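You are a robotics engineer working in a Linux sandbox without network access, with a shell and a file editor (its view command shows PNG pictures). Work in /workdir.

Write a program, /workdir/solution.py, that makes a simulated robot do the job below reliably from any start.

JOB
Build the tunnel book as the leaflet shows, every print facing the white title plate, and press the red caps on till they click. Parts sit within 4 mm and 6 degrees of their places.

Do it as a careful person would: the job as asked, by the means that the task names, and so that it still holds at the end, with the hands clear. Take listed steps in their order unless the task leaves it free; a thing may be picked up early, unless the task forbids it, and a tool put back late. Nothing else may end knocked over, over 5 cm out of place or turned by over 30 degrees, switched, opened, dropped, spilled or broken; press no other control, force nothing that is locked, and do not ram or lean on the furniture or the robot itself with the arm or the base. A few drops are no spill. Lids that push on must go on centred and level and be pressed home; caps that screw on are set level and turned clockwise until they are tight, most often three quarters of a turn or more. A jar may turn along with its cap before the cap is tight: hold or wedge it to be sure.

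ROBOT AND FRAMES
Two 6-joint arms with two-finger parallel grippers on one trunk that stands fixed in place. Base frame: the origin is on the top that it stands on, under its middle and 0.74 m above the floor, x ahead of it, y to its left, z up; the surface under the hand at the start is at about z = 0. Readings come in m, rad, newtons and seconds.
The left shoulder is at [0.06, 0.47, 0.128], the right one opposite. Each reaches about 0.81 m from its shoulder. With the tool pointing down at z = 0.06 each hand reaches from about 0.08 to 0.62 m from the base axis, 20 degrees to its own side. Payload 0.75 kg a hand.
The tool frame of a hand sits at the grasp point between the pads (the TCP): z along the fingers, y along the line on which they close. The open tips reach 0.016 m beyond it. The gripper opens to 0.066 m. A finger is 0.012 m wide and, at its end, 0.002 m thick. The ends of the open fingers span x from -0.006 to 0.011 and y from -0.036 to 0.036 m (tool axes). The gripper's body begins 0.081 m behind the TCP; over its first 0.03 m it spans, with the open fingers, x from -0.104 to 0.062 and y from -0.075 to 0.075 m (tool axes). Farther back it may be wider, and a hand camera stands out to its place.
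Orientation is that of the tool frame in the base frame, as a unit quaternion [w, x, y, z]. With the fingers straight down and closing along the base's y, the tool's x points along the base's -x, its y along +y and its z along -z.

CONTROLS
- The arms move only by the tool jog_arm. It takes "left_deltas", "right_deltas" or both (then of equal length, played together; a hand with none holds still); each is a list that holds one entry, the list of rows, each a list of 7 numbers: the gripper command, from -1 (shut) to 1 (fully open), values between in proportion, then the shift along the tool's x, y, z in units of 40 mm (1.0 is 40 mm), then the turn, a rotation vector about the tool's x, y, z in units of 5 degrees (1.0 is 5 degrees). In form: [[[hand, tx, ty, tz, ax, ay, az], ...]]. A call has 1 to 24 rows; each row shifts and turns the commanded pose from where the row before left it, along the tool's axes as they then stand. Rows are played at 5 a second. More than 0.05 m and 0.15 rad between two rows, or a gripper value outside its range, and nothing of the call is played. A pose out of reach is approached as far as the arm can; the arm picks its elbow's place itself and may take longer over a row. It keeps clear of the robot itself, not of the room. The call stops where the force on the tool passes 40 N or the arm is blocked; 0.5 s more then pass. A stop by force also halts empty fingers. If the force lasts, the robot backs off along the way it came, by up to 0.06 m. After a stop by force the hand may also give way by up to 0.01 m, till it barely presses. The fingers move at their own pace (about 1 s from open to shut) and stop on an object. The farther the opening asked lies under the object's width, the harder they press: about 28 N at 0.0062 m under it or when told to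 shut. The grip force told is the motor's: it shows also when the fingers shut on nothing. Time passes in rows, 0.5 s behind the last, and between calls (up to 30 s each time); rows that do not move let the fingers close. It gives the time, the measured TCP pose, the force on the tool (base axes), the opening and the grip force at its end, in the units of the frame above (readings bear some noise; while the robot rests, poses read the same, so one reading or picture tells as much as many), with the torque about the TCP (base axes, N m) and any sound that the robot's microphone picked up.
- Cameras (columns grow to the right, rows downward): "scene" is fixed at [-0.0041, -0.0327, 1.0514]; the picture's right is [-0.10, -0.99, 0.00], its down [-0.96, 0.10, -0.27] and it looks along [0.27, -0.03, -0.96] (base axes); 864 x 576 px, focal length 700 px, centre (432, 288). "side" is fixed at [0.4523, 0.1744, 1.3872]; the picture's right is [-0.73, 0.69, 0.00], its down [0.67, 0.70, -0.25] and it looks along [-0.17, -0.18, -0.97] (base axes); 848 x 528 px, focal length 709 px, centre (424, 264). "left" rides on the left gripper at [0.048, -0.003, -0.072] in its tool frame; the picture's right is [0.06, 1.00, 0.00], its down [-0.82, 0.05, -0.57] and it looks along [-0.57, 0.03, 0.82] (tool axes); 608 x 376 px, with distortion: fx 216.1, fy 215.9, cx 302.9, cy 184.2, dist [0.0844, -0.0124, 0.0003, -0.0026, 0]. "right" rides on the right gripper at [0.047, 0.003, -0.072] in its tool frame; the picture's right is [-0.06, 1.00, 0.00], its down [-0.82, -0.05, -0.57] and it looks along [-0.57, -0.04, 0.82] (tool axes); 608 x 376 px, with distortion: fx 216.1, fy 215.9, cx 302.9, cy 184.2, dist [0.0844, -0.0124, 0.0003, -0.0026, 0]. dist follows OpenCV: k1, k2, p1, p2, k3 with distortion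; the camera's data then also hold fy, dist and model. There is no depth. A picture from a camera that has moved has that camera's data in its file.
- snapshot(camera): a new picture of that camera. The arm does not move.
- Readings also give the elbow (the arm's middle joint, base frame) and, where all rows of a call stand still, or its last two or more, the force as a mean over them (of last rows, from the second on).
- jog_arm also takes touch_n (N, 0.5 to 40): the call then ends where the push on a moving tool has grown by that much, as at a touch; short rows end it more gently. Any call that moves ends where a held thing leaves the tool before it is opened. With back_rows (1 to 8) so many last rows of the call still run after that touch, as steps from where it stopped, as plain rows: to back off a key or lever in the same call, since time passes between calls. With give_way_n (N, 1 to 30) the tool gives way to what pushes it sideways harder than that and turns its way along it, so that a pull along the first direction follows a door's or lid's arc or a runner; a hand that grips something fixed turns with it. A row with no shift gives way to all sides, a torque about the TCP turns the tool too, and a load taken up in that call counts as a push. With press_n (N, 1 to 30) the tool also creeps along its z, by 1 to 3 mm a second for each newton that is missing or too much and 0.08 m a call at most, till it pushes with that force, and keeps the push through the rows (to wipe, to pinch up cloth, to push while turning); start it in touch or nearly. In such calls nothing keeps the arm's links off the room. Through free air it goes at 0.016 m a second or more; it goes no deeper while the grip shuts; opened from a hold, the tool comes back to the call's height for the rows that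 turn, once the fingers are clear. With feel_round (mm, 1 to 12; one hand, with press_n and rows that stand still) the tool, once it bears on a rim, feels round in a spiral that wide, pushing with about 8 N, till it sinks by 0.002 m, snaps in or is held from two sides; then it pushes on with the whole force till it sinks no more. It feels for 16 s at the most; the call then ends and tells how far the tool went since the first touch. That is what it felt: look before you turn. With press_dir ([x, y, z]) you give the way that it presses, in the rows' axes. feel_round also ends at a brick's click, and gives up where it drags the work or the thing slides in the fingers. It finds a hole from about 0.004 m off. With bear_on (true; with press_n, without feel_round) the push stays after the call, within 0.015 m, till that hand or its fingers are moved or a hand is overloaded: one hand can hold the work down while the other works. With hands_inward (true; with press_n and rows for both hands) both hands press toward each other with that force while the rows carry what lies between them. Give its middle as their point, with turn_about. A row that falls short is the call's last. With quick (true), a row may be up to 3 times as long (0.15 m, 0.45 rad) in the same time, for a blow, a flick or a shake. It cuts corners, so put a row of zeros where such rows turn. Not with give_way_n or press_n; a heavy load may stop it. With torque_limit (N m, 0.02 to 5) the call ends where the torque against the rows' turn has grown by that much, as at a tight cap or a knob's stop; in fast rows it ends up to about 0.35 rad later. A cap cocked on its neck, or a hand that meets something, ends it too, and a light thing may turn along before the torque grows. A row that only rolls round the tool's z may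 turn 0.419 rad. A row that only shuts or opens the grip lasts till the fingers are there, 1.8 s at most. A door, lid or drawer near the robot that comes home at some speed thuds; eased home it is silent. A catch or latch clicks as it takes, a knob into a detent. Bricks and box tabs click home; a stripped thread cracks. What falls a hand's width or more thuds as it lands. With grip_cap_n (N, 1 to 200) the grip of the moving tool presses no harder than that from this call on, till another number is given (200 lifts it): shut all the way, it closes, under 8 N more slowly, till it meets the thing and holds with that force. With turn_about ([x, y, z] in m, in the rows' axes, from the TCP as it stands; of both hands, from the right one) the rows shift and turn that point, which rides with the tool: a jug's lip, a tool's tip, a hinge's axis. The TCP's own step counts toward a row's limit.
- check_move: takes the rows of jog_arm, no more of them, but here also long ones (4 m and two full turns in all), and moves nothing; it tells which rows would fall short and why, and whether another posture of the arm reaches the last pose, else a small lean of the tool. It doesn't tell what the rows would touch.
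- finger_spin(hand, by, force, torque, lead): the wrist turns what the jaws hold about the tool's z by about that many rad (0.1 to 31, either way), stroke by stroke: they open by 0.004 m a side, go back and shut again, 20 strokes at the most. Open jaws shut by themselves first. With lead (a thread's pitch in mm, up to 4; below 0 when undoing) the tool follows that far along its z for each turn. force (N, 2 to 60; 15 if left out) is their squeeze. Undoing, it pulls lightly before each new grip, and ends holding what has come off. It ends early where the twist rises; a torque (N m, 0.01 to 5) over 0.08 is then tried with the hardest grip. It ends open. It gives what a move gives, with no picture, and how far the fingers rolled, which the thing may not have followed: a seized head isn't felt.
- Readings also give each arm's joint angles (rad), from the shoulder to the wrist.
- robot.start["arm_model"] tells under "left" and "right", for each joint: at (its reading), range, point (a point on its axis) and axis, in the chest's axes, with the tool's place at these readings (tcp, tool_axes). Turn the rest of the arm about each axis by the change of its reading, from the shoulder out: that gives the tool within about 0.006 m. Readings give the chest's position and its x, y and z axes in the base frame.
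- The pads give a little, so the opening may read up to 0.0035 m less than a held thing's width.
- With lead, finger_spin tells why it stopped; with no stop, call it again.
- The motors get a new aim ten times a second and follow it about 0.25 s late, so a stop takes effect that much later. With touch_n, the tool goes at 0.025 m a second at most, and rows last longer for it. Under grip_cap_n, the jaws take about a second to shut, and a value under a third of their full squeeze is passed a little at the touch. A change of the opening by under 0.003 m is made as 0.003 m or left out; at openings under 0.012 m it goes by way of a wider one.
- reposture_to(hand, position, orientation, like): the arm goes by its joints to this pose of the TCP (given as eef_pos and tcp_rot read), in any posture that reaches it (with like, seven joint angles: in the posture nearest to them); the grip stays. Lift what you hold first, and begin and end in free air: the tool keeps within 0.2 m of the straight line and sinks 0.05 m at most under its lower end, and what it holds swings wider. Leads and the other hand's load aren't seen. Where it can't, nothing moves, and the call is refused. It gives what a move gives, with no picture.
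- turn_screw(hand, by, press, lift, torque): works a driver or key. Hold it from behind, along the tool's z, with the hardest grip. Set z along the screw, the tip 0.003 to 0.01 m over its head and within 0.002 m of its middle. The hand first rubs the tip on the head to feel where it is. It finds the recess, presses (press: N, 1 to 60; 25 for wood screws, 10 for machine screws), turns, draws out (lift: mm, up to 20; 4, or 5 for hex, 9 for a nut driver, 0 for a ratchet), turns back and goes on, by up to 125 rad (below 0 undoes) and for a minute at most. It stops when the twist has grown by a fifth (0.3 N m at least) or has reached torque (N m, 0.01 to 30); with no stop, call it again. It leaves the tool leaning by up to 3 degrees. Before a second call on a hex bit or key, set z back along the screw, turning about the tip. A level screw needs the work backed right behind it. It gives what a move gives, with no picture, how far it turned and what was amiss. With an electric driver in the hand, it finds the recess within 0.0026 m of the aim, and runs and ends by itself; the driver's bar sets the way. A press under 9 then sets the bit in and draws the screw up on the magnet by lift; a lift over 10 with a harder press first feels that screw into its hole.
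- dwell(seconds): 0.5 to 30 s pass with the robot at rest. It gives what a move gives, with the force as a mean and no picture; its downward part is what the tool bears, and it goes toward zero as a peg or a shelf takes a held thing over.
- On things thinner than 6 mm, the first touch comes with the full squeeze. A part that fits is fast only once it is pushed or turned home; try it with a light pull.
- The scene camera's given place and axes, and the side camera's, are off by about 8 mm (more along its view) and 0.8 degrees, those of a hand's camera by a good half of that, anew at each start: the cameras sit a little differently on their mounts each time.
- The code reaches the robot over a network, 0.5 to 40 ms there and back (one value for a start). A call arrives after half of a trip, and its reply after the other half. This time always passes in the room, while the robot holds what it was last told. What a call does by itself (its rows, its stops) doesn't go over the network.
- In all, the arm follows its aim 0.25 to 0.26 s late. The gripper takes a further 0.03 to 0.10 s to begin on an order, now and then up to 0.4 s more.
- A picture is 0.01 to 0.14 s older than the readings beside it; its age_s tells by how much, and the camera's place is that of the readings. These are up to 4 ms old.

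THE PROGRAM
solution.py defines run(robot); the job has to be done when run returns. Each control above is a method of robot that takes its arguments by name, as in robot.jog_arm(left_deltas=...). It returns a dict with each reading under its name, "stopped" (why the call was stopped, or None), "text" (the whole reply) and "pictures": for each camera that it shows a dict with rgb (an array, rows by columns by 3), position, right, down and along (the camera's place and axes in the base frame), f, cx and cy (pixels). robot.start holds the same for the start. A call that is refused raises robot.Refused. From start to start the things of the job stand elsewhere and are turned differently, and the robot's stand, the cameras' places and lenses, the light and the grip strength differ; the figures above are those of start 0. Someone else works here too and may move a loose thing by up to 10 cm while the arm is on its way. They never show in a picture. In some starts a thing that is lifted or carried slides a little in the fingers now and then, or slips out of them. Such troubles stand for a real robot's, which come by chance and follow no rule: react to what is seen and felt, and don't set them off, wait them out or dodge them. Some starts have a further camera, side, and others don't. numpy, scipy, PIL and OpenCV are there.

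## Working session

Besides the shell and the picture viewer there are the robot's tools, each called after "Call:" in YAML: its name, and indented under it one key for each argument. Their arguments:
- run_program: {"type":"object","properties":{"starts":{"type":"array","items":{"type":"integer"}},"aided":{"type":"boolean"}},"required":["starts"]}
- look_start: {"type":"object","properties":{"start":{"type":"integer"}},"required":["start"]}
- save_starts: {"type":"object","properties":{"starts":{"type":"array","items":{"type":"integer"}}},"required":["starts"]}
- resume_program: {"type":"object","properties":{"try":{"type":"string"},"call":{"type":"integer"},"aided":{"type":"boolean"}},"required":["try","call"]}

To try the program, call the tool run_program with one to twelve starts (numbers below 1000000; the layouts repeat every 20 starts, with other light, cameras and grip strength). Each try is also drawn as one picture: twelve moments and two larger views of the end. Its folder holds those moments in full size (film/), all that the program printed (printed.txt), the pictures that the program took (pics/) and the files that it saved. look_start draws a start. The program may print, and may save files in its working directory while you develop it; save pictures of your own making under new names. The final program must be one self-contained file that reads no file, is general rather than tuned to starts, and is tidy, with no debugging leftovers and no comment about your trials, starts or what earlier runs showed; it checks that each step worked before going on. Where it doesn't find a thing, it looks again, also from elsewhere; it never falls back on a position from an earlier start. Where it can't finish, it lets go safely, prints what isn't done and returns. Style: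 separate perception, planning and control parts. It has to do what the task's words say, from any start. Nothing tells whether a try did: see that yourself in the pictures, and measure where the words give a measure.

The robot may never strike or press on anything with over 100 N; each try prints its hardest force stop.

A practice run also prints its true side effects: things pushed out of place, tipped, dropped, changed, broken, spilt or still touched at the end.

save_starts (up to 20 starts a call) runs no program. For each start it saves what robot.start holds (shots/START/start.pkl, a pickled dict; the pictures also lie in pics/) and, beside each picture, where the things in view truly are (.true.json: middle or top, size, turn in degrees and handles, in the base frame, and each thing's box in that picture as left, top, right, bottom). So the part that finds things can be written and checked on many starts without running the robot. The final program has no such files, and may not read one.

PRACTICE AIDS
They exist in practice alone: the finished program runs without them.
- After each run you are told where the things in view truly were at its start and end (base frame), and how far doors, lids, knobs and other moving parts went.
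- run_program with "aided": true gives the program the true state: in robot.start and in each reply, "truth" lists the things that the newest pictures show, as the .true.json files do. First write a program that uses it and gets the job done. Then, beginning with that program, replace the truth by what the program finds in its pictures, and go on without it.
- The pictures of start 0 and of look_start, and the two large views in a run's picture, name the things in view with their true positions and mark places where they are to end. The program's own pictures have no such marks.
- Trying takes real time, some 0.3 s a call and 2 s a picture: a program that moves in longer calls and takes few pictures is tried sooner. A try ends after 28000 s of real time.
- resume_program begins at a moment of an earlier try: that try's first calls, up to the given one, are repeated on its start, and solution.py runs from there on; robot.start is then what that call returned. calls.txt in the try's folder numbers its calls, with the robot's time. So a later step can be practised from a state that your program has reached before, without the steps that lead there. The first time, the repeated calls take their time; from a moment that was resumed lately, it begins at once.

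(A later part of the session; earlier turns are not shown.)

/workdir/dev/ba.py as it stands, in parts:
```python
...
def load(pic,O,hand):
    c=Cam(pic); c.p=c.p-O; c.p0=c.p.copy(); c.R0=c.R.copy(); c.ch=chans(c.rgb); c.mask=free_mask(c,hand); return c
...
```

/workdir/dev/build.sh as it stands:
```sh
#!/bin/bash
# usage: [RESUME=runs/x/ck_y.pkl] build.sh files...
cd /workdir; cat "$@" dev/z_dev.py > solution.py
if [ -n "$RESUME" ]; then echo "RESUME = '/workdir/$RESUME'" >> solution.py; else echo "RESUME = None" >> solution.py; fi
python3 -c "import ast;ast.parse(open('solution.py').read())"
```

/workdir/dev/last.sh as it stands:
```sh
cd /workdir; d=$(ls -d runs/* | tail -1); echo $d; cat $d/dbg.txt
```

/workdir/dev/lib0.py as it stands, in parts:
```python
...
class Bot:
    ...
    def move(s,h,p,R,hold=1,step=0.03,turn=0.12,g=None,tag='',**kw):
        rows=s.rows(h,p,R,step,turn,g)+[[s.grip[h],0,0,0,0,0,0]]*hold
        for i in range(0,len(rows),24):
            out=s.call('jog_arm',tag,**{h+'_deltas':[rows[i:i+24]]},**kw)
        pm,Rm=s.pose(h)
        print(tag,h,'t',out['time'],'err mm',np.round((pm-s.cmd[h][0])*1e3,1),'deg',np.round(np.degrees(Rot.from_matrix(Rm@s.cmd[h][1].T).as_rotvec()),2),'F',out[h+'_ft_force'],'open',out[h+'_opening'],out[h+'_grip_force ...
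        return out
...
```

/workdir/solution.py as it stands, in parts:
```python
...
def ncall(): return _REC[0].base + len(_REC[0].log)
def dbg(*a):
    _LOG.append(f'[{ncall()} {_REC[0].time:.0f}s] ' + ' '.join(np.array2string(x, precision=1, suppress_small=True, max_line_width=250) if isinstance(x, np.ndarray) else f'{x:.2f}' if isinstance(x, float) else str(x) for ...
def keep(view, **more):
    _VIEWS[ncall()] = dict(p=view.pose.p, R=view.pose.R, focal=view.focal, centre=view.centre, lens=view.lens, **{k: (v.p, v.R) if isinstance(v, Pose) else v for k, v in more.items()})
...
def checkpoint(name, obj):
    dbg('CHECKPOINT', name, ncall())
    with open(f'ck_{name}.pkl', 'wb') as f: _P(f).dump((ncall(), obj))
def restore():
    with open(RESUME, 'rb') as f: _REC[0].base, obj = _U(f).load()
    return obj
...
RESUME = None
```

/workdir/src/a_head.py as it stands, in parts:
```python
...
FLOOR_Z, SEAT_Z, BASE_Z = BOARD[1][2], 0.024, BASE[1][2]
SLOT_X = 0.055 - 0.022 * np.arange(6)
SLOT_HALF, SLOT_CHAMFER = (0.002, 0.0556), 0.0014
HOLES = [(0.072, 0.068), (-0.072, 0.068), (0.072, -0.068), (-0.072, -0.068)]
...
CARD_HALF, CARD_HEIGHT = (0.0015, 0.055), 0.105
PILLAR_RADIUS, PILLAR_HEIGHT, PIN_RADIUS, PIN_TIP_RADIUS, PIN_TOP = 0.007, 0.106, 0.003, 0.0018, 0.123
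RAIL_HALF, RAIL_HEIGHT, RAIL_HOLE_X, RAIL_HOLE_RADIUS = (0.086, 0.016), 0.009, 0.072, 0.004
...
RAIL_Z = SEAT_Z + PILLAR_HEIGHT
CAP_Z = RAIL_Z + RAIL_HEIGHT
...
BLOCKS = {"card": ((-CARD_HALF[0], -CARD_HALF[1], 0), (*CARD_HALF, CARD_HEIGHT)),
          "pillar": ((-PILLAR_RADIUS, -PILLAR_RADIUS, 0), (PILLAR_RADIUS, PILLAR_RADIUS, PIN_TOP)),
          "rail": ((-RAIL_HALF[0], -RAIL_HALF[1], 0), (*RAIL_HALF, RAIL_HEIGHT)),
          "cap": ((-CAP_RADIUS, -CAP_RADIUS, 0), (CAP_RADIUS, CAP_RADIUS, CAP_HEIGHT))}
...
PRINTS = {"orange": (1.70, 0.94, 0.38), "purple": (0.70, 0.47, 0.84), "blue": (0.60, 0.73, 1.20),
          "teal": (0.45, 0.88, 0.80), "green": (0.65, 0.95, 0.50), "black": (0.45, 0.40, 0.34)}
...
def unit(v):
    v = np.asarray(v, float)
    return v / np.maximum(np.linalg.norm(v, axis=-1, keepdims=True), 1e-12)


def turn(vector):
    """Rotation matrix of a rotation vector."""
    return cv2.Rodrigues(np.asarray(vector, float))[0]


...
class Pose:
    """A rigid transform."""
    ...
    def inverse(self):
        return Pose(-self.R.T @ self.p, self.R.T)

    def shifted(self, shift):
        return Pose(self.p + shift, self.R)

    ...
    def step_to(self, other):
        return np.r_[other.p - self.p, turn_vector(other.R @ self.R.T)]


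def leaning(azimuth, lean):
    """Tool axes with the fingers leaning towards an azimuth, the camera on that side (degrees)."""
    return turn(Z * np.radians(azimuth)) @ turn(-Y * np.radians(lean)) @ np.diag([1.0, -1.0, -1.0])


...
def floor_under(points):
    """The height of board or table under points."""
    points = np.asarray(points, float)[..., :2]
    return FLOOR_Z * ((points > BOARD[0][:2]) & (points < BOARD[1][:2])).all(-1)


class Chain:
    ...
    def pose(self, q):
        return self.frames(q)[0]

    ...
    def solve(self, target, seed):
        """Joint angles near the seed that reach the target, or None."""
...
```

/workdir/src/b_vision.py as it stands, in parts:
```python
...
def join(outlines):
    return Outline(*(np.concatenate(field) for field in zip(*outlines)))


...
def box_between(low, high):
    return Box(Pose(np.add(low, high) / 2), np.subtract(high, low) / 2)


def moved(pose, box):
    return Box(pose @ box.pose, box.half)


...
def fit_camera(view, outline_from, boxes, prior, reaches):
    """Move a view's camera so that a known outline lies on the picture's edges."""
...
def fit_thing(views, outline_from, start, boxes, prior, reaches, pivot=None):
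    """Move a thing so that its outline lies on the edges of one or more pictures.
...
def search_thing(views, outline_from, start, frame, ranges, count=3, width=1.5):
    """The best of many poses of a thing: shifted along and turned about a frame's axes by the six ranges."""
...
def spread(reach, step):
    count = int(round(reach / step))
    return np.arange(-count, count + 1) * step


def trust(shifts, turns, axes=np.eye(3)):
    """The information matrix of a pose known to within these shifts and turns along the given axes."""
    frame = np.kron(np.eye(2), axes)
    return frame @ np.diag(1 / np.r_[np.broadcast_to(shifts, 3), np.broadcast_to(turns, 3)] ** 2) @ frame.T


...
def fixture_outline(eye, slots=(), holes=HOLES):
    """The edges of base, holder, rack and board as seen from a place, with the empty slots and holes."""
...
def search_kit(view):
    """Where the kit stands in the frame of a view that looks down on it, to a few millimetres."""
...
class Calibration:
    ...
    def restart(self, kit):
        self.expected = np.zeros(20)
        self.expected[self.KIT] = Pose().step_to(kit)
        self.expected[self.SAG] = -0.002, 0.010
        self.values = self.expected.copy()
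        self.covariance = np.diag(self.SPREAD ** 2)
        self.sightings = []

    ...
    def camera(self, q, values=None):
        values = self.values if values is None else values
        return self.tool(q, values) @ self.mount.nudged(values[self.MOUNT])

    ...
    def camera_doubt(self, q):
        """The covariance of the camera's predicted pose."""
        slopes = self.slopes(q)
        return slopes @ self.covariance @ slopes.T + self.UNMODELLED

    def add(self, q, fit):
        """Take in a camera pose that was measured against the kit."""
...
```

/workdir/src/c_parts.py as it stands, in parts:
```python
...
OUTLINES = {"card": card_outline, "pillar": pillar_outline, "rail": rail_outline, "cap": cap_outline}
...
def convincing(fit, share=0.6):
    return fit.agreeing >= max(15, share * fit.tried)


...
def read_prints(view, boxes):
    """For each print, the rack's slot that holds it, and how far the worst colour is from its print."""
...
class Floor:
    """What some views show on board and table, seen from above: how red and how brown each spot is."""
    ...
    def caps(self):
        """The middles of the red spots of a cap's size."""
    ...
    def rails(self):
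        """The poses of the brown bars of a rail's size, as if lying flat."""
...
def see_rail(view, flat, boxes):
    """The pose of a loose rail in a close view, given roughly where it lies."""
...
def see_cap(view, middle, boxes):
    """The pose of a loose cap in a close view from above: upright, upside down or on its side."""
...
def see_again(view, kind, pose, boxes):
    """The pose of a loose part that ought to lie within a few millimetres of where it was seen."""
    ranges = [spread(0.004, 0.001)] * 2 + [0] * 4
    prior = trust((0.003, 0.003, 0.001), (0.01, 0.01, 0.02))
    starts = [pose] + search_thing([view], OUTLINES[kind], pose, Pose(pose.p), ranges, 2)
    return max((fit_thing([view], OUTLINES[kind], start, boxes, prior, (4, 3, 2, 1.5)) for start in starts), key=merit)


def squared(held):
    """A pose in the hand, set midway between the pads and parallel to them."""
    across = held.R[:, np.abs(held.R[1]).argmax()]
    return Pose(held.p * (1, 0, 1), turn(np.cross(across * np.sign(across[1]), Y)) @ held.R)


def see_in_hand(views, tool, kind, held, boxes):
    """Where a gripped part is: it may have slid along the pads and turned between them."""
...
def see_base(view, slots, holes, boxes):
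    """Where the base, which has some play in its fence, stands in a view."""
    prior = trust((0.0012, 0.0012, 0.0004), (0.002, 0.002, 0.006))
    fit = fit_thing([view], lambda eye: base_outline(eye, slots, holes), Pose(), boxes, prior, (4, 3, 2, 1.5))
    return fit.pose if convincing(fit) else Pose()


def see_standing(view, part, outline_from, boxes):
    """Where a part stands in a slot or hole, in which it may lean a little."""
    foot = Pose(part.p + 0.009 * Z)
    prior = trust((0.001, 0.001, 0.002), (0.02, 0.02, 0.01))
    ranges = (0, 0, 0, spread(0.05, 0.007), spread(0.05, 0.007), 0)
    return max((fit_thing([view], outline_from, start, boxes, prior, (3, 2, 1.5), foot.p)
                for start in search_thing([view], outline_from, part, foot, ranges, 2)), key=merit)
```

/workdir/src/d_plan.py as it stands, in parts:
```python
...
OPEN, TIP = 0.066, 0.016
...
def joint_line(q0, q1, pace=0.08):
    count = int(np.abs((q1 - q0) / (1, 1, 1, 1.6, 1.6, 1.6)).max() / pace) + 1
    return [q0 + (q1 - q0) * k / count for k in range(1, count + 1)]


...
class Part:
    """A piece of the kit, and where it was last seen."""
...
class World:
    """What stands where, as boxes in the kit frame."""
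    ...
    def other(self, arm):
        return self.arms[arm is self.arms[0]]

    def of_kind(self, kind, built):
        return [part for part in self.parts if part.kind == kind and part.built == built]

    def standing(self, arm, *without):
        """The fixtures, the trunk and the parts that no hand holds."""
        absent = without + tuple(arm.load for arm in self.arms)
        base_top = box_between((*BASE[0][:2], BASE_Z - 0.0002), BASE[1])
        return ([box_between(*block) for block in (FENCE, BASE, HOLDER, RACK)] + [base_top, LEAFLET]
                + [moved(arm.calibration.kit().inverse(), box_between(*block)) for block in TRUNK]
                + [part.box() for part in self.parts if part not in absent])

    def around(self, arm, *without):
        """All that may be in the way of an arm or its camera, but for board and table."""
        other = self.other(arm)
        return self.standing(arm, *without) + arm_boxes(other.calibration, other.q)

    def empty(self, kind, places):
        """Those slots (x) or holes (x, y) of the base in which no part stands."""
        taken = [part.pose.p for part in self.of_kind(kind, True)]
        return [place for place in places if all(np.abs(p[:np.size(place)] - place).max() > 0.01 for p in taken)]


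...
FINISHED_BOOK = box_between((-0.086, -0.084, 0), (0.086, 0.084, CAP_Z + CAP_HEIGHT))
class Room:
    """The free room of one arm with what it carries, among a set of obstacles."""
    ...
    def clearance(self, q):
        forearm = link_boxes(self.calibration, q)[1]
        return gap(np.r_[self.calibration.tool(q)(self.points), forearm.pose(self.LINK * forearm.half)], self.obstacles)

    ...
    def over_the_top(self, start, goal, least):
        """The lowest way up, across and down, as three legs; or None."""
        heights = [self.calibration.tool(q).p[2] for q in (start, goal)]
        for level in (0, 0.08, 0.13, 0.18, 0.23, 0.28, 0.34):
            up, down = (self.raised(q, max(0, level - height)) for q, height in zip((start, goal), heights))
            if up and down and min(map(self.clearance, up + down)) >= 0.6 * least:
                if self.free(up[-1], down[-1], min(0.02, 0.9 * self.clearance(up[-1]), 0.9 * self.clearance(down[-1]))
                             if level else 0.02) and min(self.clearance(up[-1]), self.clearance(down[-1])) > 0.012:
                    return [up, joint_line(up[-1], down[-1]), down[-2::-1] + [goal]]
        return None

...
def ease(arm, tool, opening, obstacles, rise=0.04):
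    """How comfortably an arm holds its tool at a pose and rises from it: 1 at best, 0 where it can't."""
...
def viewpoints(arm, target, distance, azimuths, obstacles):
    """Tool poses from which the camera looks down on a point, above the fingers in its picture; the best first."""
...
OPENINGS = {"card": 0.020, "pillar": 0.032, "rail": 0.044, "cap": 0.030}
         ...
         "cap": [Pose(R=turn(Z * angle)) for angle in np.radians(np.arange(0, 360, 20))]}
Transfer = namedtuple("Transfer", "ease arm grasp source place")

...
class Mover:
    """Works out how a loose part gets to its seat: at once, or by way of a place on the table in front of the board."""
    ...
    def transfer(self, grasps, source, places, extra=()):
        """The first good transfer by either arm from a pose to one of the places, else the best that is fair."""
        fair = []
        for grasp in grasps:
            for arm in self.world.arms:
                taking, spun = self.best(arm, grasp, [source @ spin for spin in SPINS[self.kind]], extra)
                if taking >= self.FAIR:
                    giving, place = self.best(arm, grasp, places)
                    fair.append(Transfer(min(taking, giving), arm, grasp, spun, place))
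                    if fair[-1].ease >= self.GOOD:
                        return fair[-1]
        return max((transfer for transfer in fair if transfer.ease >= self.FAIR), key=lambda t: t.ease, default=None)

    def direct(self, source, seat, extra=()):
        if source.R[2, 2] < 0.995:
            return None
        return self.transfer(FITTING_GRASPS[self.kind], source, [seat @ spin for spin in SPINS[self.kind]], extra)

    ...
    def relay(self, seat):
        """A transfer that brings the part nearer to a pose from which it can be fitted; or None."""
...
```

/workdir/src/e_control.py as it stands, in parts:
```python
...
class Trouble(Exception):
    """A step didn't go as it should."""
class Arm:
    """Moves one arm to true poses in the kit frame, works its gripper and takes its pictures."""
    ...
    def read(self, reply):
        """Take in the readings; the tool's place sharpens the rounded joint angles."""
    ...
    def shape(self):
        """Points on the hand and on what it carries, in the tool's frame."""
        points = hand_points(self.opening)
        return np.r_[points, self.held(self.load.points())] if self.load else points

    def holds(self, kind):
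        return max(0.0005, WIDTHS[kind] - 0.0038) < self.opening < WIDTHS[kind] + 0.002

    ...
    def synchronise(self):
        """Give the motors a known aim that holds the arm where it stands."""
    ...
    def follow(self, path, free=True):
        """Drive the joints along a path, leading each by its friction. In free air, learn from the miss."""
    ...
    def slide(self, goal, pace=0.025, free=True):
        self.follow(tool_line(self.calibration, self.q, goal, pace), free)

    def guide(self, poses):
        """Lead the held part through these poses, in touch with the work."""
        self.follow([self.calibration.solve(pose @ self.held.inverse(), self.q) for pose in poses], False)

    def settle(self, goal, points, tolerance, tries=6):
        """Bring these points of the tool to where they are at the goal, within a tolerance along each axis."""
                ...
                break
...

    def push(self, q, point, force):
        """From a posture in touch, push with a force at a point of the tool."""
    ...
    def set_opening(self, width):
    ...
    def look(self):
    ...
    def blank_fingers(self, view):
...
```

```bash
cd /workdir; cat > src/f_job.py <<'E'


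# ======================================================================================
# The job
# ======================================================================================

class Workshop:
    """Both arms in the room: getting about, calibrating and finding things."""

    CALIBRATION_TOUR = [((0.0, 0.03, 0.2), 90, 35), ((0.06, 0.06, 0.18), 70, 40), ((-0.05, 0.0, 0.18), 100, 45),
                        ((-0.03, 0.1, 0.19), 120, 15), ((-0.03, 0.08, 0.17), 170, 5), ((-0.01, 0.09, 0.17), 200, 10),
                        ((0.0, 0.1, 0.17), 230, 10), ((0.03, 0.2, 0.2), 100, 35), ((-0.04, 0.15, 0.2), 60, 50)]
    SURVEYS = [[(-0.03, -0.45), (-0.03, -0.30), (-0.03, -0.14)], [(0.12, -0.36), (0.12, -0.16), (-0.14, -0.10)],
               [(0.10, 0.22), (-0.12, 0.26)], [(0.10, -0.55), (-0.08, -0.58)]]
    COUNTS = {"rail": 2, "cap": 4}

    def __init__(self, robot):
        self.left, self.right = Arm(robot, "left"), Arm(robot, "right")
        self.world = World([self.left, self.right])

    def sided(self, arm, place, azimuth=90, lean=35):
        """A tool pose that is given for the left arm, mirrored for the right one."""
        sign = 1 if arm is self.left else -1
        return Pose(np.multiply(place, (1, sign, 1)), leaning(-sign * azimuth, lean))

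    def way(self, arm, goal):
        q = arm.calibration.solve(goal)
        room = Room(arm.calibration, arm.shape(), self.world.around(arm))
        return room.path(arm.q, q) if q is not None and room.clearance(q) > 0.001 else None

    def go(self, arm, goal):
        """Move to a pose by a free way; the other arm makes room if it has to."""
        path = self.way(arm, goal)
        if not path and self.park(self.world.other(arm)):
            path = self.way(arm, goal)
        dbg('  go', arm.side, goal.p * 1e3, path and len(path))
        arm.follow(path)

    def park(self, arm):
        """Take an arm out of the other's way; tells whether it had to move."""
        home = self.sided(arm, (-0.03, 0.33, 0.24), 90, 20)
        away = np.linalg.norm(arm.tool.p - home.p) > 0.02
        if away:
            arm.follow(self.way(arm, home))
        return away

    def openings(self):
        """The base's empty slots and holes."""
        return self.world.empty("card", SLOT_X), self.world.empty("pillar", HOLES)

    def screens(self, arm, *without):
        """What may hide things from an arm's camera."""
        loads = [moved(each.tool @ each.held, box_between(*BLOCKS[each.load.kind]))
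                 for each in self.world.arms if each.load and each.load not in without]
        return self.world.around(arm, *without) + loads

    def locate(self, arm, view=None):
        """Take a picture and improve the arm's calibration by the fixtures in it; gives the view, or None."""
        view, calibration = view or arm.look(), arm.calibration
        view.pose = calibration.camera(arm.q)
        doubt, boxes = calibration.camera_doubt(arm.q), self.screens(arm)
        slots, holes = self.openings()
        blur = np.sqrt(np.trace(doubt[:3, :3])) / 0.25 * view.focal[0]
        reaches = [reach for reach in (10, 7, 5, 3, 2) if reach < 3 + 4 * blur]
        fit_camera(view, lambda eye: fixture_outline(eye, (), holes), boxes, np.linalg.inv(doubt), reaches)
        fit = fit_camera(view, lambda eye: fixture_outline(eye, slots, holes), boxes, trust(0.005, 0.03), (2, 1.5, 1.5))
        dbg('  locate', arm.side, fit.agreeing, fit.tried, calibration.camera(arm.q).step_to(fit.pose) * 1e3)
        keep(view)
        if fit.agreeing < max(50, 0.55 * fit.tried):
            return None
        calibration.add(arm.q, fit)
        return view

    def spread_arms(self):
        for arm in self.world.arms:
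            arm.synchronise()
            arm.slide(Pose(self.sided(arm, (0.27, 0.33, 0.25)).p, arm.tool.R))

    def calibrate(self, arm):
        """Find the kit from above, then tour round it to learn the arm's errors."""
        for place in ((0.32, 0.06, 0.25), (0.29, 0.11, 0.28), (0.34, 0.12, 0.24)):
            arm.calibration.restart(Pose())
            arm.follow(joint_line(arm.q, arm.calibration.solve(self.sided(arm, place, 100, 35))))
            view = arm.look()
            kit = search_kit(view)
            for each in (arm, self.world.other(arm)):
                if not each.calibration.sightings:
                    each.calibration.restart(kit)
            if self.locate(arm, view):
                break
        else:
            raise Trouble("the kit wasn't found")
        for stop in self.CALIBRATION_TOUR:
            tool = self.sided(arm, *stop)
            if ease(arm, tool, OPEN, self.world.around(arm), 0) > 0.3 and abs(arm.calibration.solve(tool)[5] - arm.q[5]) < 2.8:
                self.go(arm, tool)
                self.locate(arm)
        if len(arm.calibration.sightings) < 5:
            raise Trouble(f"the {arm.side} arm couldn't be calibrated")
        self.park(arm)

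    def name_cards(self):
        """Tell the cards in the rack by the colours of their prints."""
        readings = []
        for place, azimuth, lean in (((-0.12, 0.23, 0.19), 180, 0), ((-0.14, 0.25, 0.21), 170, 5), ((-0.13, 0.2, 0.18), 190, 0)):
            self.go(self.left, Pose(place, leaning(azimuth, lean)))
            view = self.left.look()
            readings.append(read_prints(self.locate(self.left, view) or view, self.screens(self.left)))
            dbg('prints', readings[-1][0], readings[-1][1])
            if readings[-1][1] < 0.25:
                break
        slots, _ = min(readings, key=lambda reading: reading[1])
        for name, slot in zip(PRINTS, slots):
            self.world.of_kind("card", False)[slot].name = name

    def missing(self, kind):
        return self.COUNTS[kind] - sum(part.kind == kind for part in self.world.parts)

    def find_loose_parts(self):
        """Look over board and table until both rails and all four caps are known."""
        for survey in self.SURVEYS:
            if not (self.missing("rail") or self.missing("cap")):
                break
            views = []
            for x, y in survey:
                arm = self.left if y > 0 else self.right
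                tool = self.sided(arm, (x, abs(y), 0.25))
                if ease(arm, tool, OPEN, self.world.standing(arm), 0) > 0:
                    arm.set_opening(OPEN)
                    self.go(arm, tool)
                    view = arm.look()
                    views.append(self.locate(arm, view) or view)
            floor = Floor(views, self.world.standing(self.right))
            for flat in floor.rails() if self.missing("rail") else ():
                self.inspect("rail", flat)
            for middle in floor.caps() if self.missing("cap") else ():
                self.inspect("cap", Pose(middle))
        if self.missing("rail") or self.missing("cap"):
            raise Trouble("not all rails and caps were found")

    def inspect(self, kind, near):
        """Look closely at a place where a loose part seems to be, and take note of it if it's there."""
        if not self.missing(kind):
            return
        yaw = np.degrees(np.arctan2(near.R[1, 0], near.R[0, 0]))
        distance, azimuths = (0.14, (yaw + 90, yaw - 90)) if kind == "rail" else (0.12, range(0, 360, 30))
        target = np.r_[near.p[:2], floor_under(near.p) + 0.008]
        tries = 0
        for arm in (self.right, self.left) if near.p[1] < 0.05 else (self.left, self.right):
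            for tool in viewpoints(arm, target, distance, azimuths, self.world.standing(arm))[:2 - tries]:
                tries += 1
                arm.set_opening(OPEN)
                self.go(arm, tool)
                view, boxes = arm.look(), self.screens(arm)
                fit = see_rail(view, near, boxes) if kind == "rail" else see_cap(view, target, boxes)
                dbg('inspect', kind, near.p * 1e3, '->', fit.pose.p * 1e3, fit.pose.R[:, 2], fit.agreeing, fit.tried)
                keep(view, part=fit.pose, kind=kind)
                if convincing(fit):
                    self.world.parts.append(Part(kind, fit.pose))
                    return
            if tries == 2:
                return


class Builder(Workshop):
    """Takes the parts and builds the book, step by step."""

    CARD_GRASP = Pose((0, 0, 0.101), leaning(-90, 35))
    CARD_WATCH = Pose((-0.14, -0.12, 0.09), leaning(220, -15))
    PILLAR_ORDER = (3, 0, 2, 1)
    RISE = 0.04

    def __init__(self, robot):
        super().__init__(robot)
        self.finished = 0

    def steps(self):
        steps = [("spreading the arms", self.spread_arms),
                 ("calibrating the left arm", lambda: self.calibrate(self.left)),
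                 ("reading the cards", self.name_cards),
                 ("parking", lambda: self.park(self.left)),
                 ("calibrating the right arm", lambda: self.calibrate(self.right)),
                 ("finding rails and caps", self.find_loose_parts),
                 ("laying out rails and caps", self.lay_out)]
        steps += [(f"the {name} card", lambda name=name, x=x: self.insert_card(name, x)) for name, x in zip(PRINTS, SLOT_X)]
        steps += [(f"pillar {k + 1}", lambda k=k: self.insert_pillar(k)) for k in range(4)]
        steps += [(f"rail {k + 1}", self.fit_rail) for k in range(2)]
        steps += [(f"cap {k + 1}", self.fit_cap) for k in range(4)]
        return steps

    def build(self):
        steps = self.steps()
        for label, step in steps[self.finished:STOP]:
            for attempt in range(5):
                try:
                    dbg('STEP', self.finished, label, attempt)
                    step()
                    break
                except Trouble as trouble:
                    dbg('TROUBLE', trouble)
                    checkpoint(f't{ncall()}', self)
                    reason = trouble
                    self.recover()
            else:
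                print(f"Stopped: {reason}. Not done: " + ", ".join(label for label, _ in steps[self.finished:]))
                return
            self.finished += 1
            checkpoint(self.finished, self)
        for arm in self.world.arms:
            self.park(arm)

    def recover(self):
        for arm in self.world.arms:
            if arm.load and not arm.holds(arm.load.kind):
                dbg('LOST', arm.load.name, arm.opening)
                part, arm.load = arm.load, None
                if part.kind in self.COUNTS:
                    self.world.parts.remove(part)
                else:
                    raise RuntimeError('dropped')

    # ---------------------------------------------------------------- taking and leaving

    def take(self, arm, part, grasp):
        """Grip a part and lift it clear."""
        arm.set_opening(OPENINGS[part.kind])
        self.go(arm, (part.pose @ grasp).shifted(self.RISE * Z))
        view, boxes = arm.look(), self.screens(arm, part)
        if part.kind in self.COUNTS:
            fit = see_again(view, part.kind, part.pose, boxes)
        else:
            fit = see_standing(view, part.pose, OUTLINES[part.kind], boxes)
        dbg('  before', part.name, fit.agreeing, fit.tried, part.pose.step_to(fit.pose) * 1e3)
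        keep(view, part=fit.pose, kind=part.kind)
        if part.kind in self.COUNTS:
            if not convincing(fit):
                self.world.parts.remove(part)
                raise Trouble(f"a {part.kind} isn't where it was")
            part.pose = fit.pose
        tool, tip = part.pose @ grasp, [Z * TIP]
        arm.slide(tool.shifted(0.6 * self.RISE * Z))
        arm.settle(tool.shifted(0.6 * self.RISE * Z), tip, 0.0015)
        arm.slide(tool, 0.008, False)
        if arm.tool.p[2] > tool.p[2] + 0.004:
            arm.slide(tool.shifted(self.RISE * Z), free=False)
            raise Trouble(f"the fingers met something at a {part.kind}")
        arm.settle(tool, tip, 0.001, 3)
        arm.set_opening(0)
        dbg('  gripped', arm.opening * 1e3)
        if not arm.holds(part.kind):
            arm.set_opening(OPENINGS[part.kind])
            arm.slide(tool.shifted(self.RISE * Z), free=False)
            raise Trouble(f"a {part.kind} wasn't gripped")
        arm.load, arm.held = part, squared(arm.tool.inverse() @ part.pose)
        arm.slide(arm.tool.shifted(0.024 * Z), 0.008, False)
        arm.slide(tool.shifted(self.RISE * Z))
        if not arm.holds(part.kind):
            raise Trouble(f"a {part.kind} slipped out")

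    def leave(self, arm, pose, opening=None):
        """Let go of the load, which then rests at a pose, and rise from it."""
        part, tool = arm.load, arm.tool
        arm.load, part.pose = None, pose
        arm.set_opening(opening or OPENINGS[part.kind])
        arm.slide(tool.shifted(self.RISE * Z), 0.012, False)

    def weigh(self, arm, views=None):
        """See how the load sits in the hand; gives its pose."""
        if not arm.holds(arm.load.kind):
            raise Trouble(f"a {arm.load.kind} slipped out")
        views = views or [arm.look()]
        fit = see_in_hand(views, arm.tool, arm.load.kind, arm.held, self.world.standing(arm))
        dbg('  in hand', fit.agreeing, fit.tried, (arm.tool @ arm.held).step_to(fit.pose) * 1e3, 'at', fit.pose.p * 1e3)
        keep(views[-1], part=fit.pose, kind=arm.load.kind, tool=arm.tool)
        if convincing(fit, 0.5):
            arm.held = arm.tool.inverse() @ fit.pose
        return arm.tool @ arm.held

    def sight(self, arm, observer=None):
        """See the load in the hand and the base below it; gives the base's pose as the arm has to take it."""
        views = [arm.look()]
        keep(views[0], part=arm.tool @ arm.held, kind=arm.load.kind, tool=arm.tool)
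        base = see_base(views[0], *self.openings(), self.screens(arm))
        dbg('  base', Pose().step_to(base) * 1e3)
        if observer:
            views.append(observer.look())
            seen = see_base(views[1], *self.openings(), self.screens(observer))
            dbg('  base seen', Pose().step_to(seen) * 1e3)
            views[1].pose = base @ seen.inverse() @ views[1].pose
            arm.blank_fingers(views[1])
        self.weigh(arm, views)
        return base

    def check_standing(self, arm, part):
        view = arm.look()
        fit = see_standing(view, part.pose, OUTLINES[part.kind], self.screens(arm, part))
        dbg('  standing', part.name, fit.agreeing, fit.tried, part.pose.step_to(fit.pose) * 1e3)
        keep(view, part=fit.pose, kind=part.kind)

    # ---------------------------------------------------------------- cards and pillars

    def insert_card(self, name, x):
        """A low corner goes into the slot and is drawn to its end; then the card is levelled and lowered."""
        arm, observer = self.left, self.right
        card = next(part for part in self.world.parts if part.name == name)
        if np.linalg.norm(observer.tool.p - self.CARD_WATCH.p) > 0.01:
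            observer.set_opening(OPEN)
            self.go(observer, self.CARD_WATCH)
        if not arm.load:
            self.take(arm, card, self.CARD_GRASP)

        def at(short, height, tilt):
            corner = Pose((x, short - SLOT_HALF[1], height), turn(X * np.radians(tilt)))
            return base @ corner @ Pose(Y * CARD_HALF[1])

        base, foot = Pose(), np.array([-Y, Y]) * CARD_HALF[1]
        self.go(arm, at(0.003, 0.056, 4) @ arm.held.inverse())
        base = self.sight(arm, observer)
        arm.guide([at(0.003, 0.050, 4), at(0.003, 0.047, 4)])
        arm.settle(at(0.003, 0.047, 4) @ arm.held.inverse(), arm.held(foot), (0.0008, 0.0012, 0.002))
        arm.guide([at(0.003, height, 4) for height in (0.043, 0.039, 0.0365)])
        low = (arm.tool @ arm.held)(foot)[0]
        dbg('  corner', (low - (x, -SLOT_HALF[1], 0)) * 1e3)
        if low[2] < 0.0395:
            arm.guide([at(*way) for way in ((0.001, 0.0365, 4), (-0.001, 0.0365, 4), (-0.0025, 0.0365, 4), (-0.0025, 0.036, 3),
                                            (-0.002, 0.0355, 2), (-0.0015, 0.0345, 1), (-0.0005, 0.033, 0))])
        self.sight(arm, observer)
        dbg('  foot', ((arm.tool @ arm.held)(foot) - (x, 0, 0)).ravel() * 1e3)
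        if (arm.tool @ arm.held)(foot)[:, 2].max() > 0.0385:
            arm.slide(arm.tool.shifted(0.02 * Z), 0.007, False)
            raise Trouble(f"the {name} card didn't enter its slot")
        arm.guide([at(0.0005, height, 0) for height in (0.030, 0.027, 0.025)])
        dbg('  foot', ((arm.tool @ arm.held)(foot) - (x, 0, 0)).ravel() * 1e3)
        card.built = True
        self.leave(arm, base @ Pose((x, 0, SEAT_Z)))
        self.check_standing(observer, card)

    def insert_pillar(self, k):
        """The tilted foot is dragged until its rim drops into the hole; then the pillar is set upright and lowered."""
        arm, hole = self.right, np.r_[HOLES[k], 0]
        outward = np.sign(hole[0])
        pillar = [part for part in self.world.parts if part.kind == "pillar"][self.PILLAR_ORDER[k]]
        self.park(self.left)
        if not arm.load:
            self.take(arm, pillar, Pose((0, 0, 0.099), leaning(90, 35 if hole[1] > 0 else 20)))

        def at(beyond, height, tilt):
            return base @ Pose(hole + (outward * beyond, 0, height), turn(Y * outward * np.radians(tilt)))

        base = Pose()
        self.go(arm, at(0.028, 0.058, 8) @ arm.held.inverse())
        base = self.sight(arm)
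        arm.slide(at(-0.0025, 0.048, 8) @ arm.held.inverse(), 0.01)
        arm.settle(at(-0.0025, 0.047, 8) @ arm.held.inverse(), [arm.held.p], (0.001, 0.0008, 0.002))
        arm.guide([at(beyond * 1e-3, height * 1e-3, 8) for beyond, height in
                   ((-2.5, 44), (-2.5, 41.5), (-2, 40.5), (-0.5, 40), (1, 39.5), (2.5, 39), (4, 38.5), (5.5, 38))])
        foot = self.weigh(arm).p
        dbg('  dragged', (foot - base(hole)) * 1e3, 'blind')
        if foot[2] < 0.0415:
            arm.guide([at(beyond * 1e-3, height * 1e-3, tilt) for beyond, height, tilt in
                       ((3, 37, 6), (1.5, 36, 4), (0.5, 35, 2), (0, 33.5, 0), (0, 32, 0))])
            foot = self.weigh(arm).p
            dbg('  upright', (foot - base(hole)) * 1e3)
        if foot[2] > 0.037:
            arm.slide(arm.tool.shifted(0.02 * Z), 0.007, False)
            raise Trouble("a pillar didn't enter its hole")
        arm.guide([at(0, 0.030, 0)])
        pillar.built = True
        self.leave(arm, at(0, SEAT_Z, 0), 0.021)
        self.check_standing(arm, pillar)

    # ---------------------------------------------------------------- rails and caps

    def seats(self, kind):
        """The free seats for rails or caps, the left ones first."""
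        if kind == "rail":
            seats = [Pose((0, y, RAIL_Z)) for _, y in HOLES[::2]]
        else:
            seats = [Pose((*hole, CAP_Z)) for hole in HOLES]
        taken = [part.pose.p for part in self.world.of_kind(kind, True)]
        return [seat for seat in seats if all(np.linalg.norm(seat.p - p) > 0.02 for p in taken)]

    def allot(self, kind, extra=()):
        """Share the loose parts out among the free seats: for each seat its part's mover, and the transfer if there is one."""
        self.find_loose_parts()
        movers, seats = [Mover(self.world, part) for part in self.world.of_kind(kind, False)], self.seats(kind)
        table = [[mover.direct(mover.part.pose, seat, extra) for mover in movers] for seat in seats]
        eases = np.array([[min(transfer.ease, Mover.GOOD) if transfer else -1 for transfer in row] for row in table])
        dbg('allot', kind, eases.ravel() * 100)
        return [(seats[i], movers[j], table[i][j]) for i, j in zip(*linear_sum_assignment(-eases))]

    def lay_out(self):
        """Put those parts on the table in front that couldn't be fitted from where they lie once the book stands."""
        for kind in self.COUNTS:
            for _ in range(self.COUNTS[kind] + 3):
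                awkward = (mover.relay(seat) for seat, mover, transfer in self.allot(kind, [FINISHED_BOOK])
                           if not transfer or transfer.ease < 0.5)
                if not self.shift(next(filter(None, awkward), None)):
                    break

    def fetch(self, transfer):
        self.park(self.world.other(transfer.arm))
        transfer.part.pose = transfer.source
        self.take(transfer.arm, transfer.part, transfer.grasp)

    def shift(self, transfer):
        """Move a loose part to another place, and see how it has come to rest; tells whether there was one to move."""
        if not transfer:
            return False
        arm, part, place = transfer.arm, transfer.part, transfer.place
        dbg('shift', arm.side, part.kind, transfer.source.p * 1e3, place.p * 1e3, place.R[:, 2], transfer.ease)
        self.fetch(transfer)
        self.go(arm, (place @ transfer.grasp).shifted(self.RISE * Z))
        self.weigh(arm)
        arm.slide(place.shifted(0.008 * Z) @ arm.held.inverse(), 0.012)
        arm.settle(place.shifted(0.008 * Z) @ arm.held.inverse(), [arm.held.p], 0.0015)
        arm.guide([place.shifted(0.004 * Z), place])
        self.leave(arm, place)
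        self.world.parts.remove(part)
        self.inspect(part.kind, Pose(part.middle(), place.R))
        return True

    def bring(self, kind):
        """Get hold of the next rail or cap; gives the arm and the pose in which the part is to sit."""
        for _ in range(4):
            if any(arm.load for arm in self.world.arms):
                return self.carrying.arm, self.carrying.place
            seat, mover, self.carrying = self.allot(kind)[0]
            if self.carrying:
                self.fetch(self.carrying)
            elif not self.shift(mover.relay(seat)):
                break
        raise Trouble(f"no {kind} can be brought to its seat")

    def pin_near(self, place):
        return min(self.world.of_kind("pillar", True), key=lambda pillar: np.linalg.norm((pillar.pose.p - place)[:2]))

    def fit_rail(self):
        """The rail is lowered level over both pins of its side."""
        arm, place = self.bring("rail")
        rail = arm.load
        self.go(arm, place.shifted(0.035 * Z) @ arm.held.inverse())
        view = arm.look()
        self.weigh(arm, [view])
        pins = np.array([self.pin_near(place(s * RAIL_HOLE_X * X)).pose(Z * PIN_TOP) for s in (-1, 1)])
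        along = unit((pins[1] - pins[0]) * (1, 1, 0))
        seat = Pose((*pins.mean(0)[:2], RAIL_Z), np.c_[along, np.cross(Z, along), Z])
        holes = np.array([-X, X]) * RAIL_HOLE_X
        arm.slide(seat.shifted(0.022 * Z) @ arm.held.inverse(), 0.008)
        arm.settle(seat.shifted(0.022 * Z) @ arm.held.inverse(), arm.held(holes), (0.0008, 0.0008, 0.002))
        arm.guide([seat.shifted(height * Z) for height in (0.018, 0.015, 0.012, 0.009)])
        ends = self.weigh(arm)(holes)
        dbg('  ends', (ends - seat(holes)).ravel() * 1e3)
        if ends[:, 2].max() > RAIL_Z + 0.013:
            arm.slide(arm.tool.shifted(0.02 * Z), 0.007, False)
            raise Trouble("a rail didn't go over its pins")
        arm.guide([seat.shifted(height * Z) for height in (0.006, 0.003, 0.001)])
        dbg('  ends', ((arm.tool @ arm.held)(holes) - seat(holes)).ravel() * 1e3)
        rail.built = True
        self.leave(arm, seat)
        view = arm.look()
        fit = see_again(view, "rail", seat, self.screens(arm, rail))
        dbg('  rail lies', fit.agreeing, fit.tried, seat.step_to(fit.pose) * 1e3)
        keep(view, part=fit.pose, kind="rail")

    def fit_cap(self):
        """The cap is set over the tip of its pin and pressed down until it clicks."""
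        arm, place = self.bring("cap")
        cap, pillar = arm.load, self.pin_near(place.p)
        seat = Pose((*pillar.pose(Z * PIN_TOP)[:2], CAP_Z), place.R)
        self.go(arm, seat.shifted(0.042 * Z) @ arm.held.inverse())
        view = arm.look()
        self.weigh(arm, [view])
        fit = see_pin(view, pillar.pose, self.screens(arm, pillar, *self.world.of_kind("rail", True)))
        dbg('  pin', fit.agreeing, fit.tried, pillar.pose.step_to(fit.pose) * 1e3)
        if convincing(fit):
            seat = Pose((*fit.pose(Z * PIN_TOP)[:2], CAP_Z), place.R)
        arm.slide(seat.shifted(0.012 * Z) @ arm.held.inverse(), 0.01)
        arm.settle(seat.shifted(0.012 * Z) @ arm.held.inverse(), [arm.held.p], (0.0006, 0.0006, 0.002), 8)
        arm.guide([seat.shifted(height * Z) for height in (0.009, 0.007, 0.005, 0.003)])
        dbg('  cap at', (self.weigh(arm).p - seat.p) * 1e3)
        q = arm.q
        for force in (6, 12, 18, 24, 30):
            arm.push(q, arm.held.p, -force * Z)
            dbg('  push', force, ((arm.tool @ arm.held).p - seat.p) * 1e3, arm.force, 'click' in arm.heard, [l for l in arm.heard.split('\n') if not l.startswith(('left', 'right', 'chest', 'time'))])
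            if "click" in arm.heard:
                break
        arm.follow([arm.q], False)
        dbg('  cap at', (self.weigh(arm).p - seat.p) * 1e3)
        cap.built = True
        self.leave(arm, seat)
        view = arm.look()
        fit = see_again(view, "cap", seat, self.screens(arm, cap))
        dbg('  cap sits', fit.agreeing, fit.tried, seat.step_to(fit.pose) * 1e3)
        keep(view, part=fit.pose, kind="cap")


def run(robot):
    builder = restore() if RESUME else Builder(robot)
    builder.build()
E
cat >> src/c_parts.py <<'E'


def see_pin(view, pillar, boxes):
    """Where a pillar stands, by the pin that shows above its rail."""
    start, = search_thing([view], pin_outline, pillar, pillar, [spread(0.003, 0.0005)] * 2 + [0] * 4, 1)
    return fit_thing([view], pin_outline, start, boxes, trust((0.002, 0.002, 0.0003), 0.0005), (3, 2, 1.5))
E
python3 - <<'E'
import re
p='/workdir/src/d_plan.py'; s=open(p).read()
s=s.replace('Transfer = namedtuple("Transfer", "ease arm grasp source place")','Transfer = namedtuple("Transfer", "ease arm part grasp source place")')
s=s.replace('Transfer(min(taking, giving), arm, grasp, spun, place)','Transfer(min(taking, giving), arm, self.part, grasp, spun, place)')
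s=s.replace('(0, 0.08, 0.13, 0.18, 0.23, 0.28, 0.34)','(0, 0.08, 0.13, 0.18, 0.215, 0.25, 0.29, 0.34)')
open(p,'w').write(s)
E
cat > dev/j.sh <<'E'
#!/bin/bash
# usage: j.sh [STOP] [checkpoint]
cd /workdir; RESUME=$2 dev/build.sh src/a_head.py src/b_vision.py src/c_parts.py src/d_plan.py src/e_control.py src/f_job.py
echo "STOP = ${1:-None}" >> solution.py
E
chmod +x dev/j.sh; dev/j.sh 7; python3 -m pyflakes solution.py 2>/dev/null | head
```

```text
(no output)
```

Call:
run_program:
  starts: [1]
  aided: true

```text
start 1: the program ran to its end; ended at 206 s after 116 calls; force stops 0; side effects: none; picture: runs/016_start1/film.png
truly, at the start (base frame, m): black scene card middle [0.325, 0.25, 0.071], turned -90.0 degrees; green scene card middle [0.445, 0.25, 0.071], turned -90.0 degrees; teal scene card middle [0.245, 0.25, 0.071], turned -90.0 degrees; blue scene card middle [0.365, 0.25, 0.071], turned -90.0 degrees; purple scene card middle [0.285, 0.25, 0.071], turned -90.0 degrees; orange scene card middle [0.405, 0.25, 0.071], turned -90.0 degrees; pillar middle [0.255, -0.13, 0.08], turned 90.0 degrees; pillar middle [0.315, -0.13, 0.08], turned 90.0 degrees; pillar middle [0.375, -0.13, 0.08], turned 90.0 degrees; pillar middle [0.435, -0.13, 0.08], turned 90.0 degrees; top rail middle [0.345, -0.253, 0.023], turned -105.0 degrees; top rail middle [0.418, -0.335, 0.023], turned 98.0 degrees; red end cap middle [0.166, -0.232, 0.009], turned 78.0 degrees; red end cap middle [0.315, -0.192, 0.027], turned 90.0 degrees; red end cap middle [0.479, -0.182, 0.027], turned -34.0 degrees; red end cap middle [0.479, -0.038, 0.027], turned -51.0 degrees
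truly, at the end (base frame, m): black scene card middle [0.325, 0.25, 0.071], turned -90.0 degrees; green scene card middle [0.445, 0.25, 0.071], turned -90.0 degrees; teal scene card middle [0.245, 0.25, 0.071], turned -90.0 degrees; blue scene card middle [0.365, 0.25, 0.071], turned -90.0 degrees; purple scene card middle [0.285, 0.25, 0.071], turned -90.0 degrees; orange scene card middle [0.405, 0.25, 0.071], turned -90.0 degrees; pillar middle [0.255, -0.13, 0.08], turned 90.0 degrees; pillar middle [0.315, -0.13, 0.08], turned 90.0 degrees; pillar middle [0.375, -0.13, 0.08], turned 90.0 degrees; pillar middle [0.435, -0.13, 0.08], turned 90.0 degrees; top rail middle [0.15, 0.032, 0.005], turned 0.0 degrees; top rail middle [0.418, -0.335, 0.023], turned 98.0 degrees; red end cap middle [0.166, -0.232, 0.009], turned 78.0 degrees; red end cap middle [0.315, -0.192, 0.027], turned 90.0 degrees; red end cap middle [0.479, -0.182, 0.027], turned -34.0 degrees; red end cap middle [0.148, -0.13, 0.009], turned -131.0 degrees
```

```bash
cd /workdir; dev/last.sh | cut -c1-170
```

```text
runs/016_start1
[0 0s] STEP 0 spreading the arms 0
[4 6s] CHECKPOINT 1 4
[4 6s] STEP 1 calibrating the left arm 0
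[6 10s]   locate left 284 292 [  3.8  16.2  -1.1 -46.7  20.6  14.6]
[6 10s]   go left [  0.  30. 200.] 5
[8 12s]   locate left 265 271 [ 1.1 -0.6 -0.2  3.2  2.2  1.2]
[8 12s]   go left [ 60.  60. 180.] 6
[10 14s]   locate left 193 211 [-0.7 -0.7  0.1 -0.3 -0.5  0.5]
[10 14s]   go left [-50.   0. 180.] 8
[12 16s]   locate left 189 212 [-0.2 -0.7 -0.9  1.7 -0.4 -0.2]
[12 16s]   go left [-30. 100. 190.] 8
[14 19s]   locate left 154 160 [0.4 0.6 0.6 0.  2.9 0.9]
[14 19s]   go left [-30.  80. 170.] 9
[16 23s]   locate left 185 189 [-0.4 -1.1 -0.   0.8 -3.1  1.1]
[16 23s]   go left [-10.  90. 170.] 8
[18 25s]   locate left 195 202 [-0.1 -0.5  0.7  0.8  3.  -0.4]
[18 25s]   go left [  0. 100. 170.] 8
[20 28s]   locate left 201 204 [0.  0.  0.2 0.9 2.4 0.6]
[20 28s]   go left [ 30. 200. 200.] 16
[23 35s]   locate left 122 145 [ 0.9  2.2  0.7 -7.7  1.7 -0.9]
[24 37s] CHECKPOINT 2 24
[24 37s] STEP 2 reading the cards 0
[24 37s]   go left [-120.  230.  190.] 13
[26 42s]   locate left 73 107 [ 0.4 -1.6 -0.4  5.8 -0.2  2.1]
[26 42s] prints [4 1 3 0 5 2] 0.05
[26 42s] CHECKPOINT 3 26
[26 42s] STEP 3 parking 0
[27 48s] CHECKPOINT 4 27
[27 48s] STEP 4 calibrating the right arm 0
[29 51s]   locate right 240 253 [  8.5   7.5 -12.8 -10.5  16.9  22. ]
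[29 51s]   go right [  0. -30. 200.] 5
[31 53s]   locate right 269 270 [ 2.8  0.7  0.7  0.7  2.6 -2.7]
[31 53s]   go right [ 60. -60. 180.] 6
[33 55s]   locate right 196 217 [-0.9  1.  -0.9 -1.6  1.1 -1.1]
[33 55s]   go right [-50.  -0. 180.] 8
[35 58s]   locate right 198 216 [-1.   3.3  0.8  4.3  3.4  6.1]
[35 58s]   go right [ -30. -100.  190.] 8
[37 60s]   locate right 173 183 [ 0.1  0.3  0.3 -0.8 -2.  -0.6]
[37 60s]   go right [-30. -80. 170.] 9
[39 64s]   locate right 185 194 [-0.   0.2  0.4 -1.6  5.4 -0.1]
[39 64s]   go right [-10. -90. 170.] 8
[41 67s]   locate right 205 210 [-0.7 -0.4 -0.3  3.5 -1.2  1.4]
[41 67s]   go right [   0. -100.  170.] 8
[43 69s]   locate right 189 201 [-0.3 -0.3  0.1 -0.5  0.1 -0.4]
[43 69s]   go right [  30. -200.  200.] 16
[46 76s]   locate right 107 136 [-0.8 -0.3 -0.8 -1.5  1.1  0. ]
[47 79s] CHECKPOINT 5 47
[47 79s] STEP 5 finding rails and caps 0
[47 79s]   go right [ -30. -450.  250.] 12
[49 82s]   locate right 35 43 [-0.4 -0.2  0.7 -3.3  3.9  0.2]
[49 82s]   go right [ -30. -300.  250.] 11
[51 85s]   locate right 72 86 [-1.5  2.1 -0.4 -7.8 -5.5 -2.1]
[51 85s]   go right [ -30. -140.  250.] 9
[53 88s]   locate right 260 284 [ 0.  -0.5  0.7  0.9 -0.1 -0. ]
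[53 88s]   go right [  -0.6 -306.7   86.8] 9
[55 92s] inspect rail [  10. -274.   18.] -> [  11.2 -272.8   18.4] [ 0. -0.  1.] 103 106
[55 92s]   go right [  87.6 -390.1   86.8] 10
[57 95s] inspect rail [  84. -356.   18.] -> [  84.2 -354.7   18.2] [ 0. -0.  1.] 90 106
[57 95s]   go right [ 159.9 -232.4   66.8] 11
[59 98s] inspect cap [ 144. -202.   26.] -> [ 144.7 -201.5   18.6] [ 0. -0.  1.] 48 48
[59 98s]   go right [143.1 -92.3 106.8] 19
[61 103s] inspect cap [144. -58.  26.] -> [144.3 -57.3  18.3] [ 0. -0.  1.] 48 48
[61 103s]   go right [ -21.4 -246.3   66.8] 30
[64 111s] inspect cap [ -20. -212.   26.] -> [ -19.  -211.8   18.4] [ 0. -0.  1.] 48 48
[64 111s]   go right [-154.1 -282.4   48.8] 10
[66 114s] inspect cap [-170. -252.    8.] -> [-167.6 -251.7    0.1] [0. 0. 1.] 48 48
[66 114s] CHECKPOINT 6 66
[66 114s] STEP 6 laying out rails and caps 0
[66 114s] allot rail [-100. -100.   85.   85.]
[66 114s] shift right rail [  11.2 -272.8   18.4] [-185.    11.6    0.5] [0. 0. 1.] 1.00
[67 115s]   go right [  11.2 -272.8   76.4] 13
[69 118s]   before rail 67 68 [ 0.   0.2 -0.4 -0.5  1.3 -1.7]
[70 119s]     settled 0 [1.2 0.3 0.9]
[71 121s]     settled 0 [0.4 0.3 0.7]
[72 122s]   gripped 30.70
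[74 124s]   go right [-185.    11.6   58.5] 24
[77 132s]   in hand 57 57 [-0.2  0.5  0.2  5.7  1.1 -0.1] at [-186.2   13.2   43.5]
[79 134s]     settled 1 [-0.2  0.2  0.8]
[83 139s]   go right [-150.7   10.4   68.8] 14
[85 143s] inspect rail [-185.    11.6    5. ] -> [-184.6   11.5   -0.5] [-0.  0.  1.] 102 106
[85 143s] allot rail [-100.   85.   85.   85.]
[85 143s] allot cap [  85. -100.   85.   85.   85. -100.   85.   85.   85. -100.   85.   85.   85. -100.   85.   85.]
[85 143s] shift right cap [144.3 -57.3  18.3] [-185.  -148.4    2.2] [0.  0.2 1. ] 1.00
[86 149s]   go right [140.4 -55.9  77.4] 34
[89 157s]   before cap 48 48 [ 0.1 -0.3  0.7  0.3  1.8 -0.1]
[92 159s]     settled 2 [-0.5  0.3 -0.9]
[94 162s] TROUBLE the fingers met something at a cap
[94 162s] CHECKPOINT t94 94
[94 162s] STEP 6 laying out rails and caps 1
[94 162s] allot rail [-100.   85.   85.   85.]
[94 162s] allot cap [  85. -100.   85.   85.   85. -100.   85.   85.   85. -100.   85.   85.   85. -100.   85.   85.]
[94 162s] shift right cap [144.4 -57.6  19. ] [-185.  -148.4    2.2] [0.  0.2 1. ] 1.00
[94 162s]   go right [140.5 -56.2  78.1] 3
[96 168s]   before cap 48 48 [ 0.   0.  -0.4  2.1  1.9  0.3]
[98 170s]     settled 1 [0.5 0.5 1.4]
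[100 173s]     settled 1 [-0.5 -0.6  0.9]
[101 174s]   gripped 16.60
[103 176s]   go right [-183.7 -141.2   60.3] 24
[106 182s]   in hand 28 28 [ -0.1   0.3   0.8 -11.6   2.8  -0.3] at [-184.9 -152.8   39.5]
[108 184s]     settled 1 [ 0.2 -0.6 -1.3]
[112 189s]   go right [-183.3 -112.7   48.8] 8
[114 191s] inspect cap [-184.7 -146.9   10.6] -> [-186.1 -149.6    0.6] [-0.  0.  1.] 48 48
[114 191s] allot cap [85. 85. 85. 85. 85. 85. 85. 85. 85. 85. 85. 85. 85. 85. 85. 85.]
[114 191s] CHECKPOINT 7 114
```

```bash
cd /workdir; python3 - <<'E'
p='/workdir/src/f_job.py'; s=open(p).read()
s=s.replace('''        arm.slide(tool, 0.008, False)
        if arm.tool.p[2] > tool.p[2] + 0.004:
            arm.slide(tool.shifted(self.RISE * Z), free=False)
            raise Trouble(f"the fingers met something at a {part.kind}")
        arm.settle(tool, tip, 0.001, 3)
''','''        arm.slide(tool, 0.008, False)
        arm.settle(tool, tip, 0.001, 3)
        if arm.tool.p[2] > tool.p[2] + 0.003:
            arm.slide(tool.shifted(self.RISE * Z), free=False)
            raise Trouble(f"the fingers met something at a {part.kind}")
''')
open(p,'w').write(s)
E
dev/j.sh 13 runs/016_start1/ck_7.pkl
```

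```text
(no output)
```

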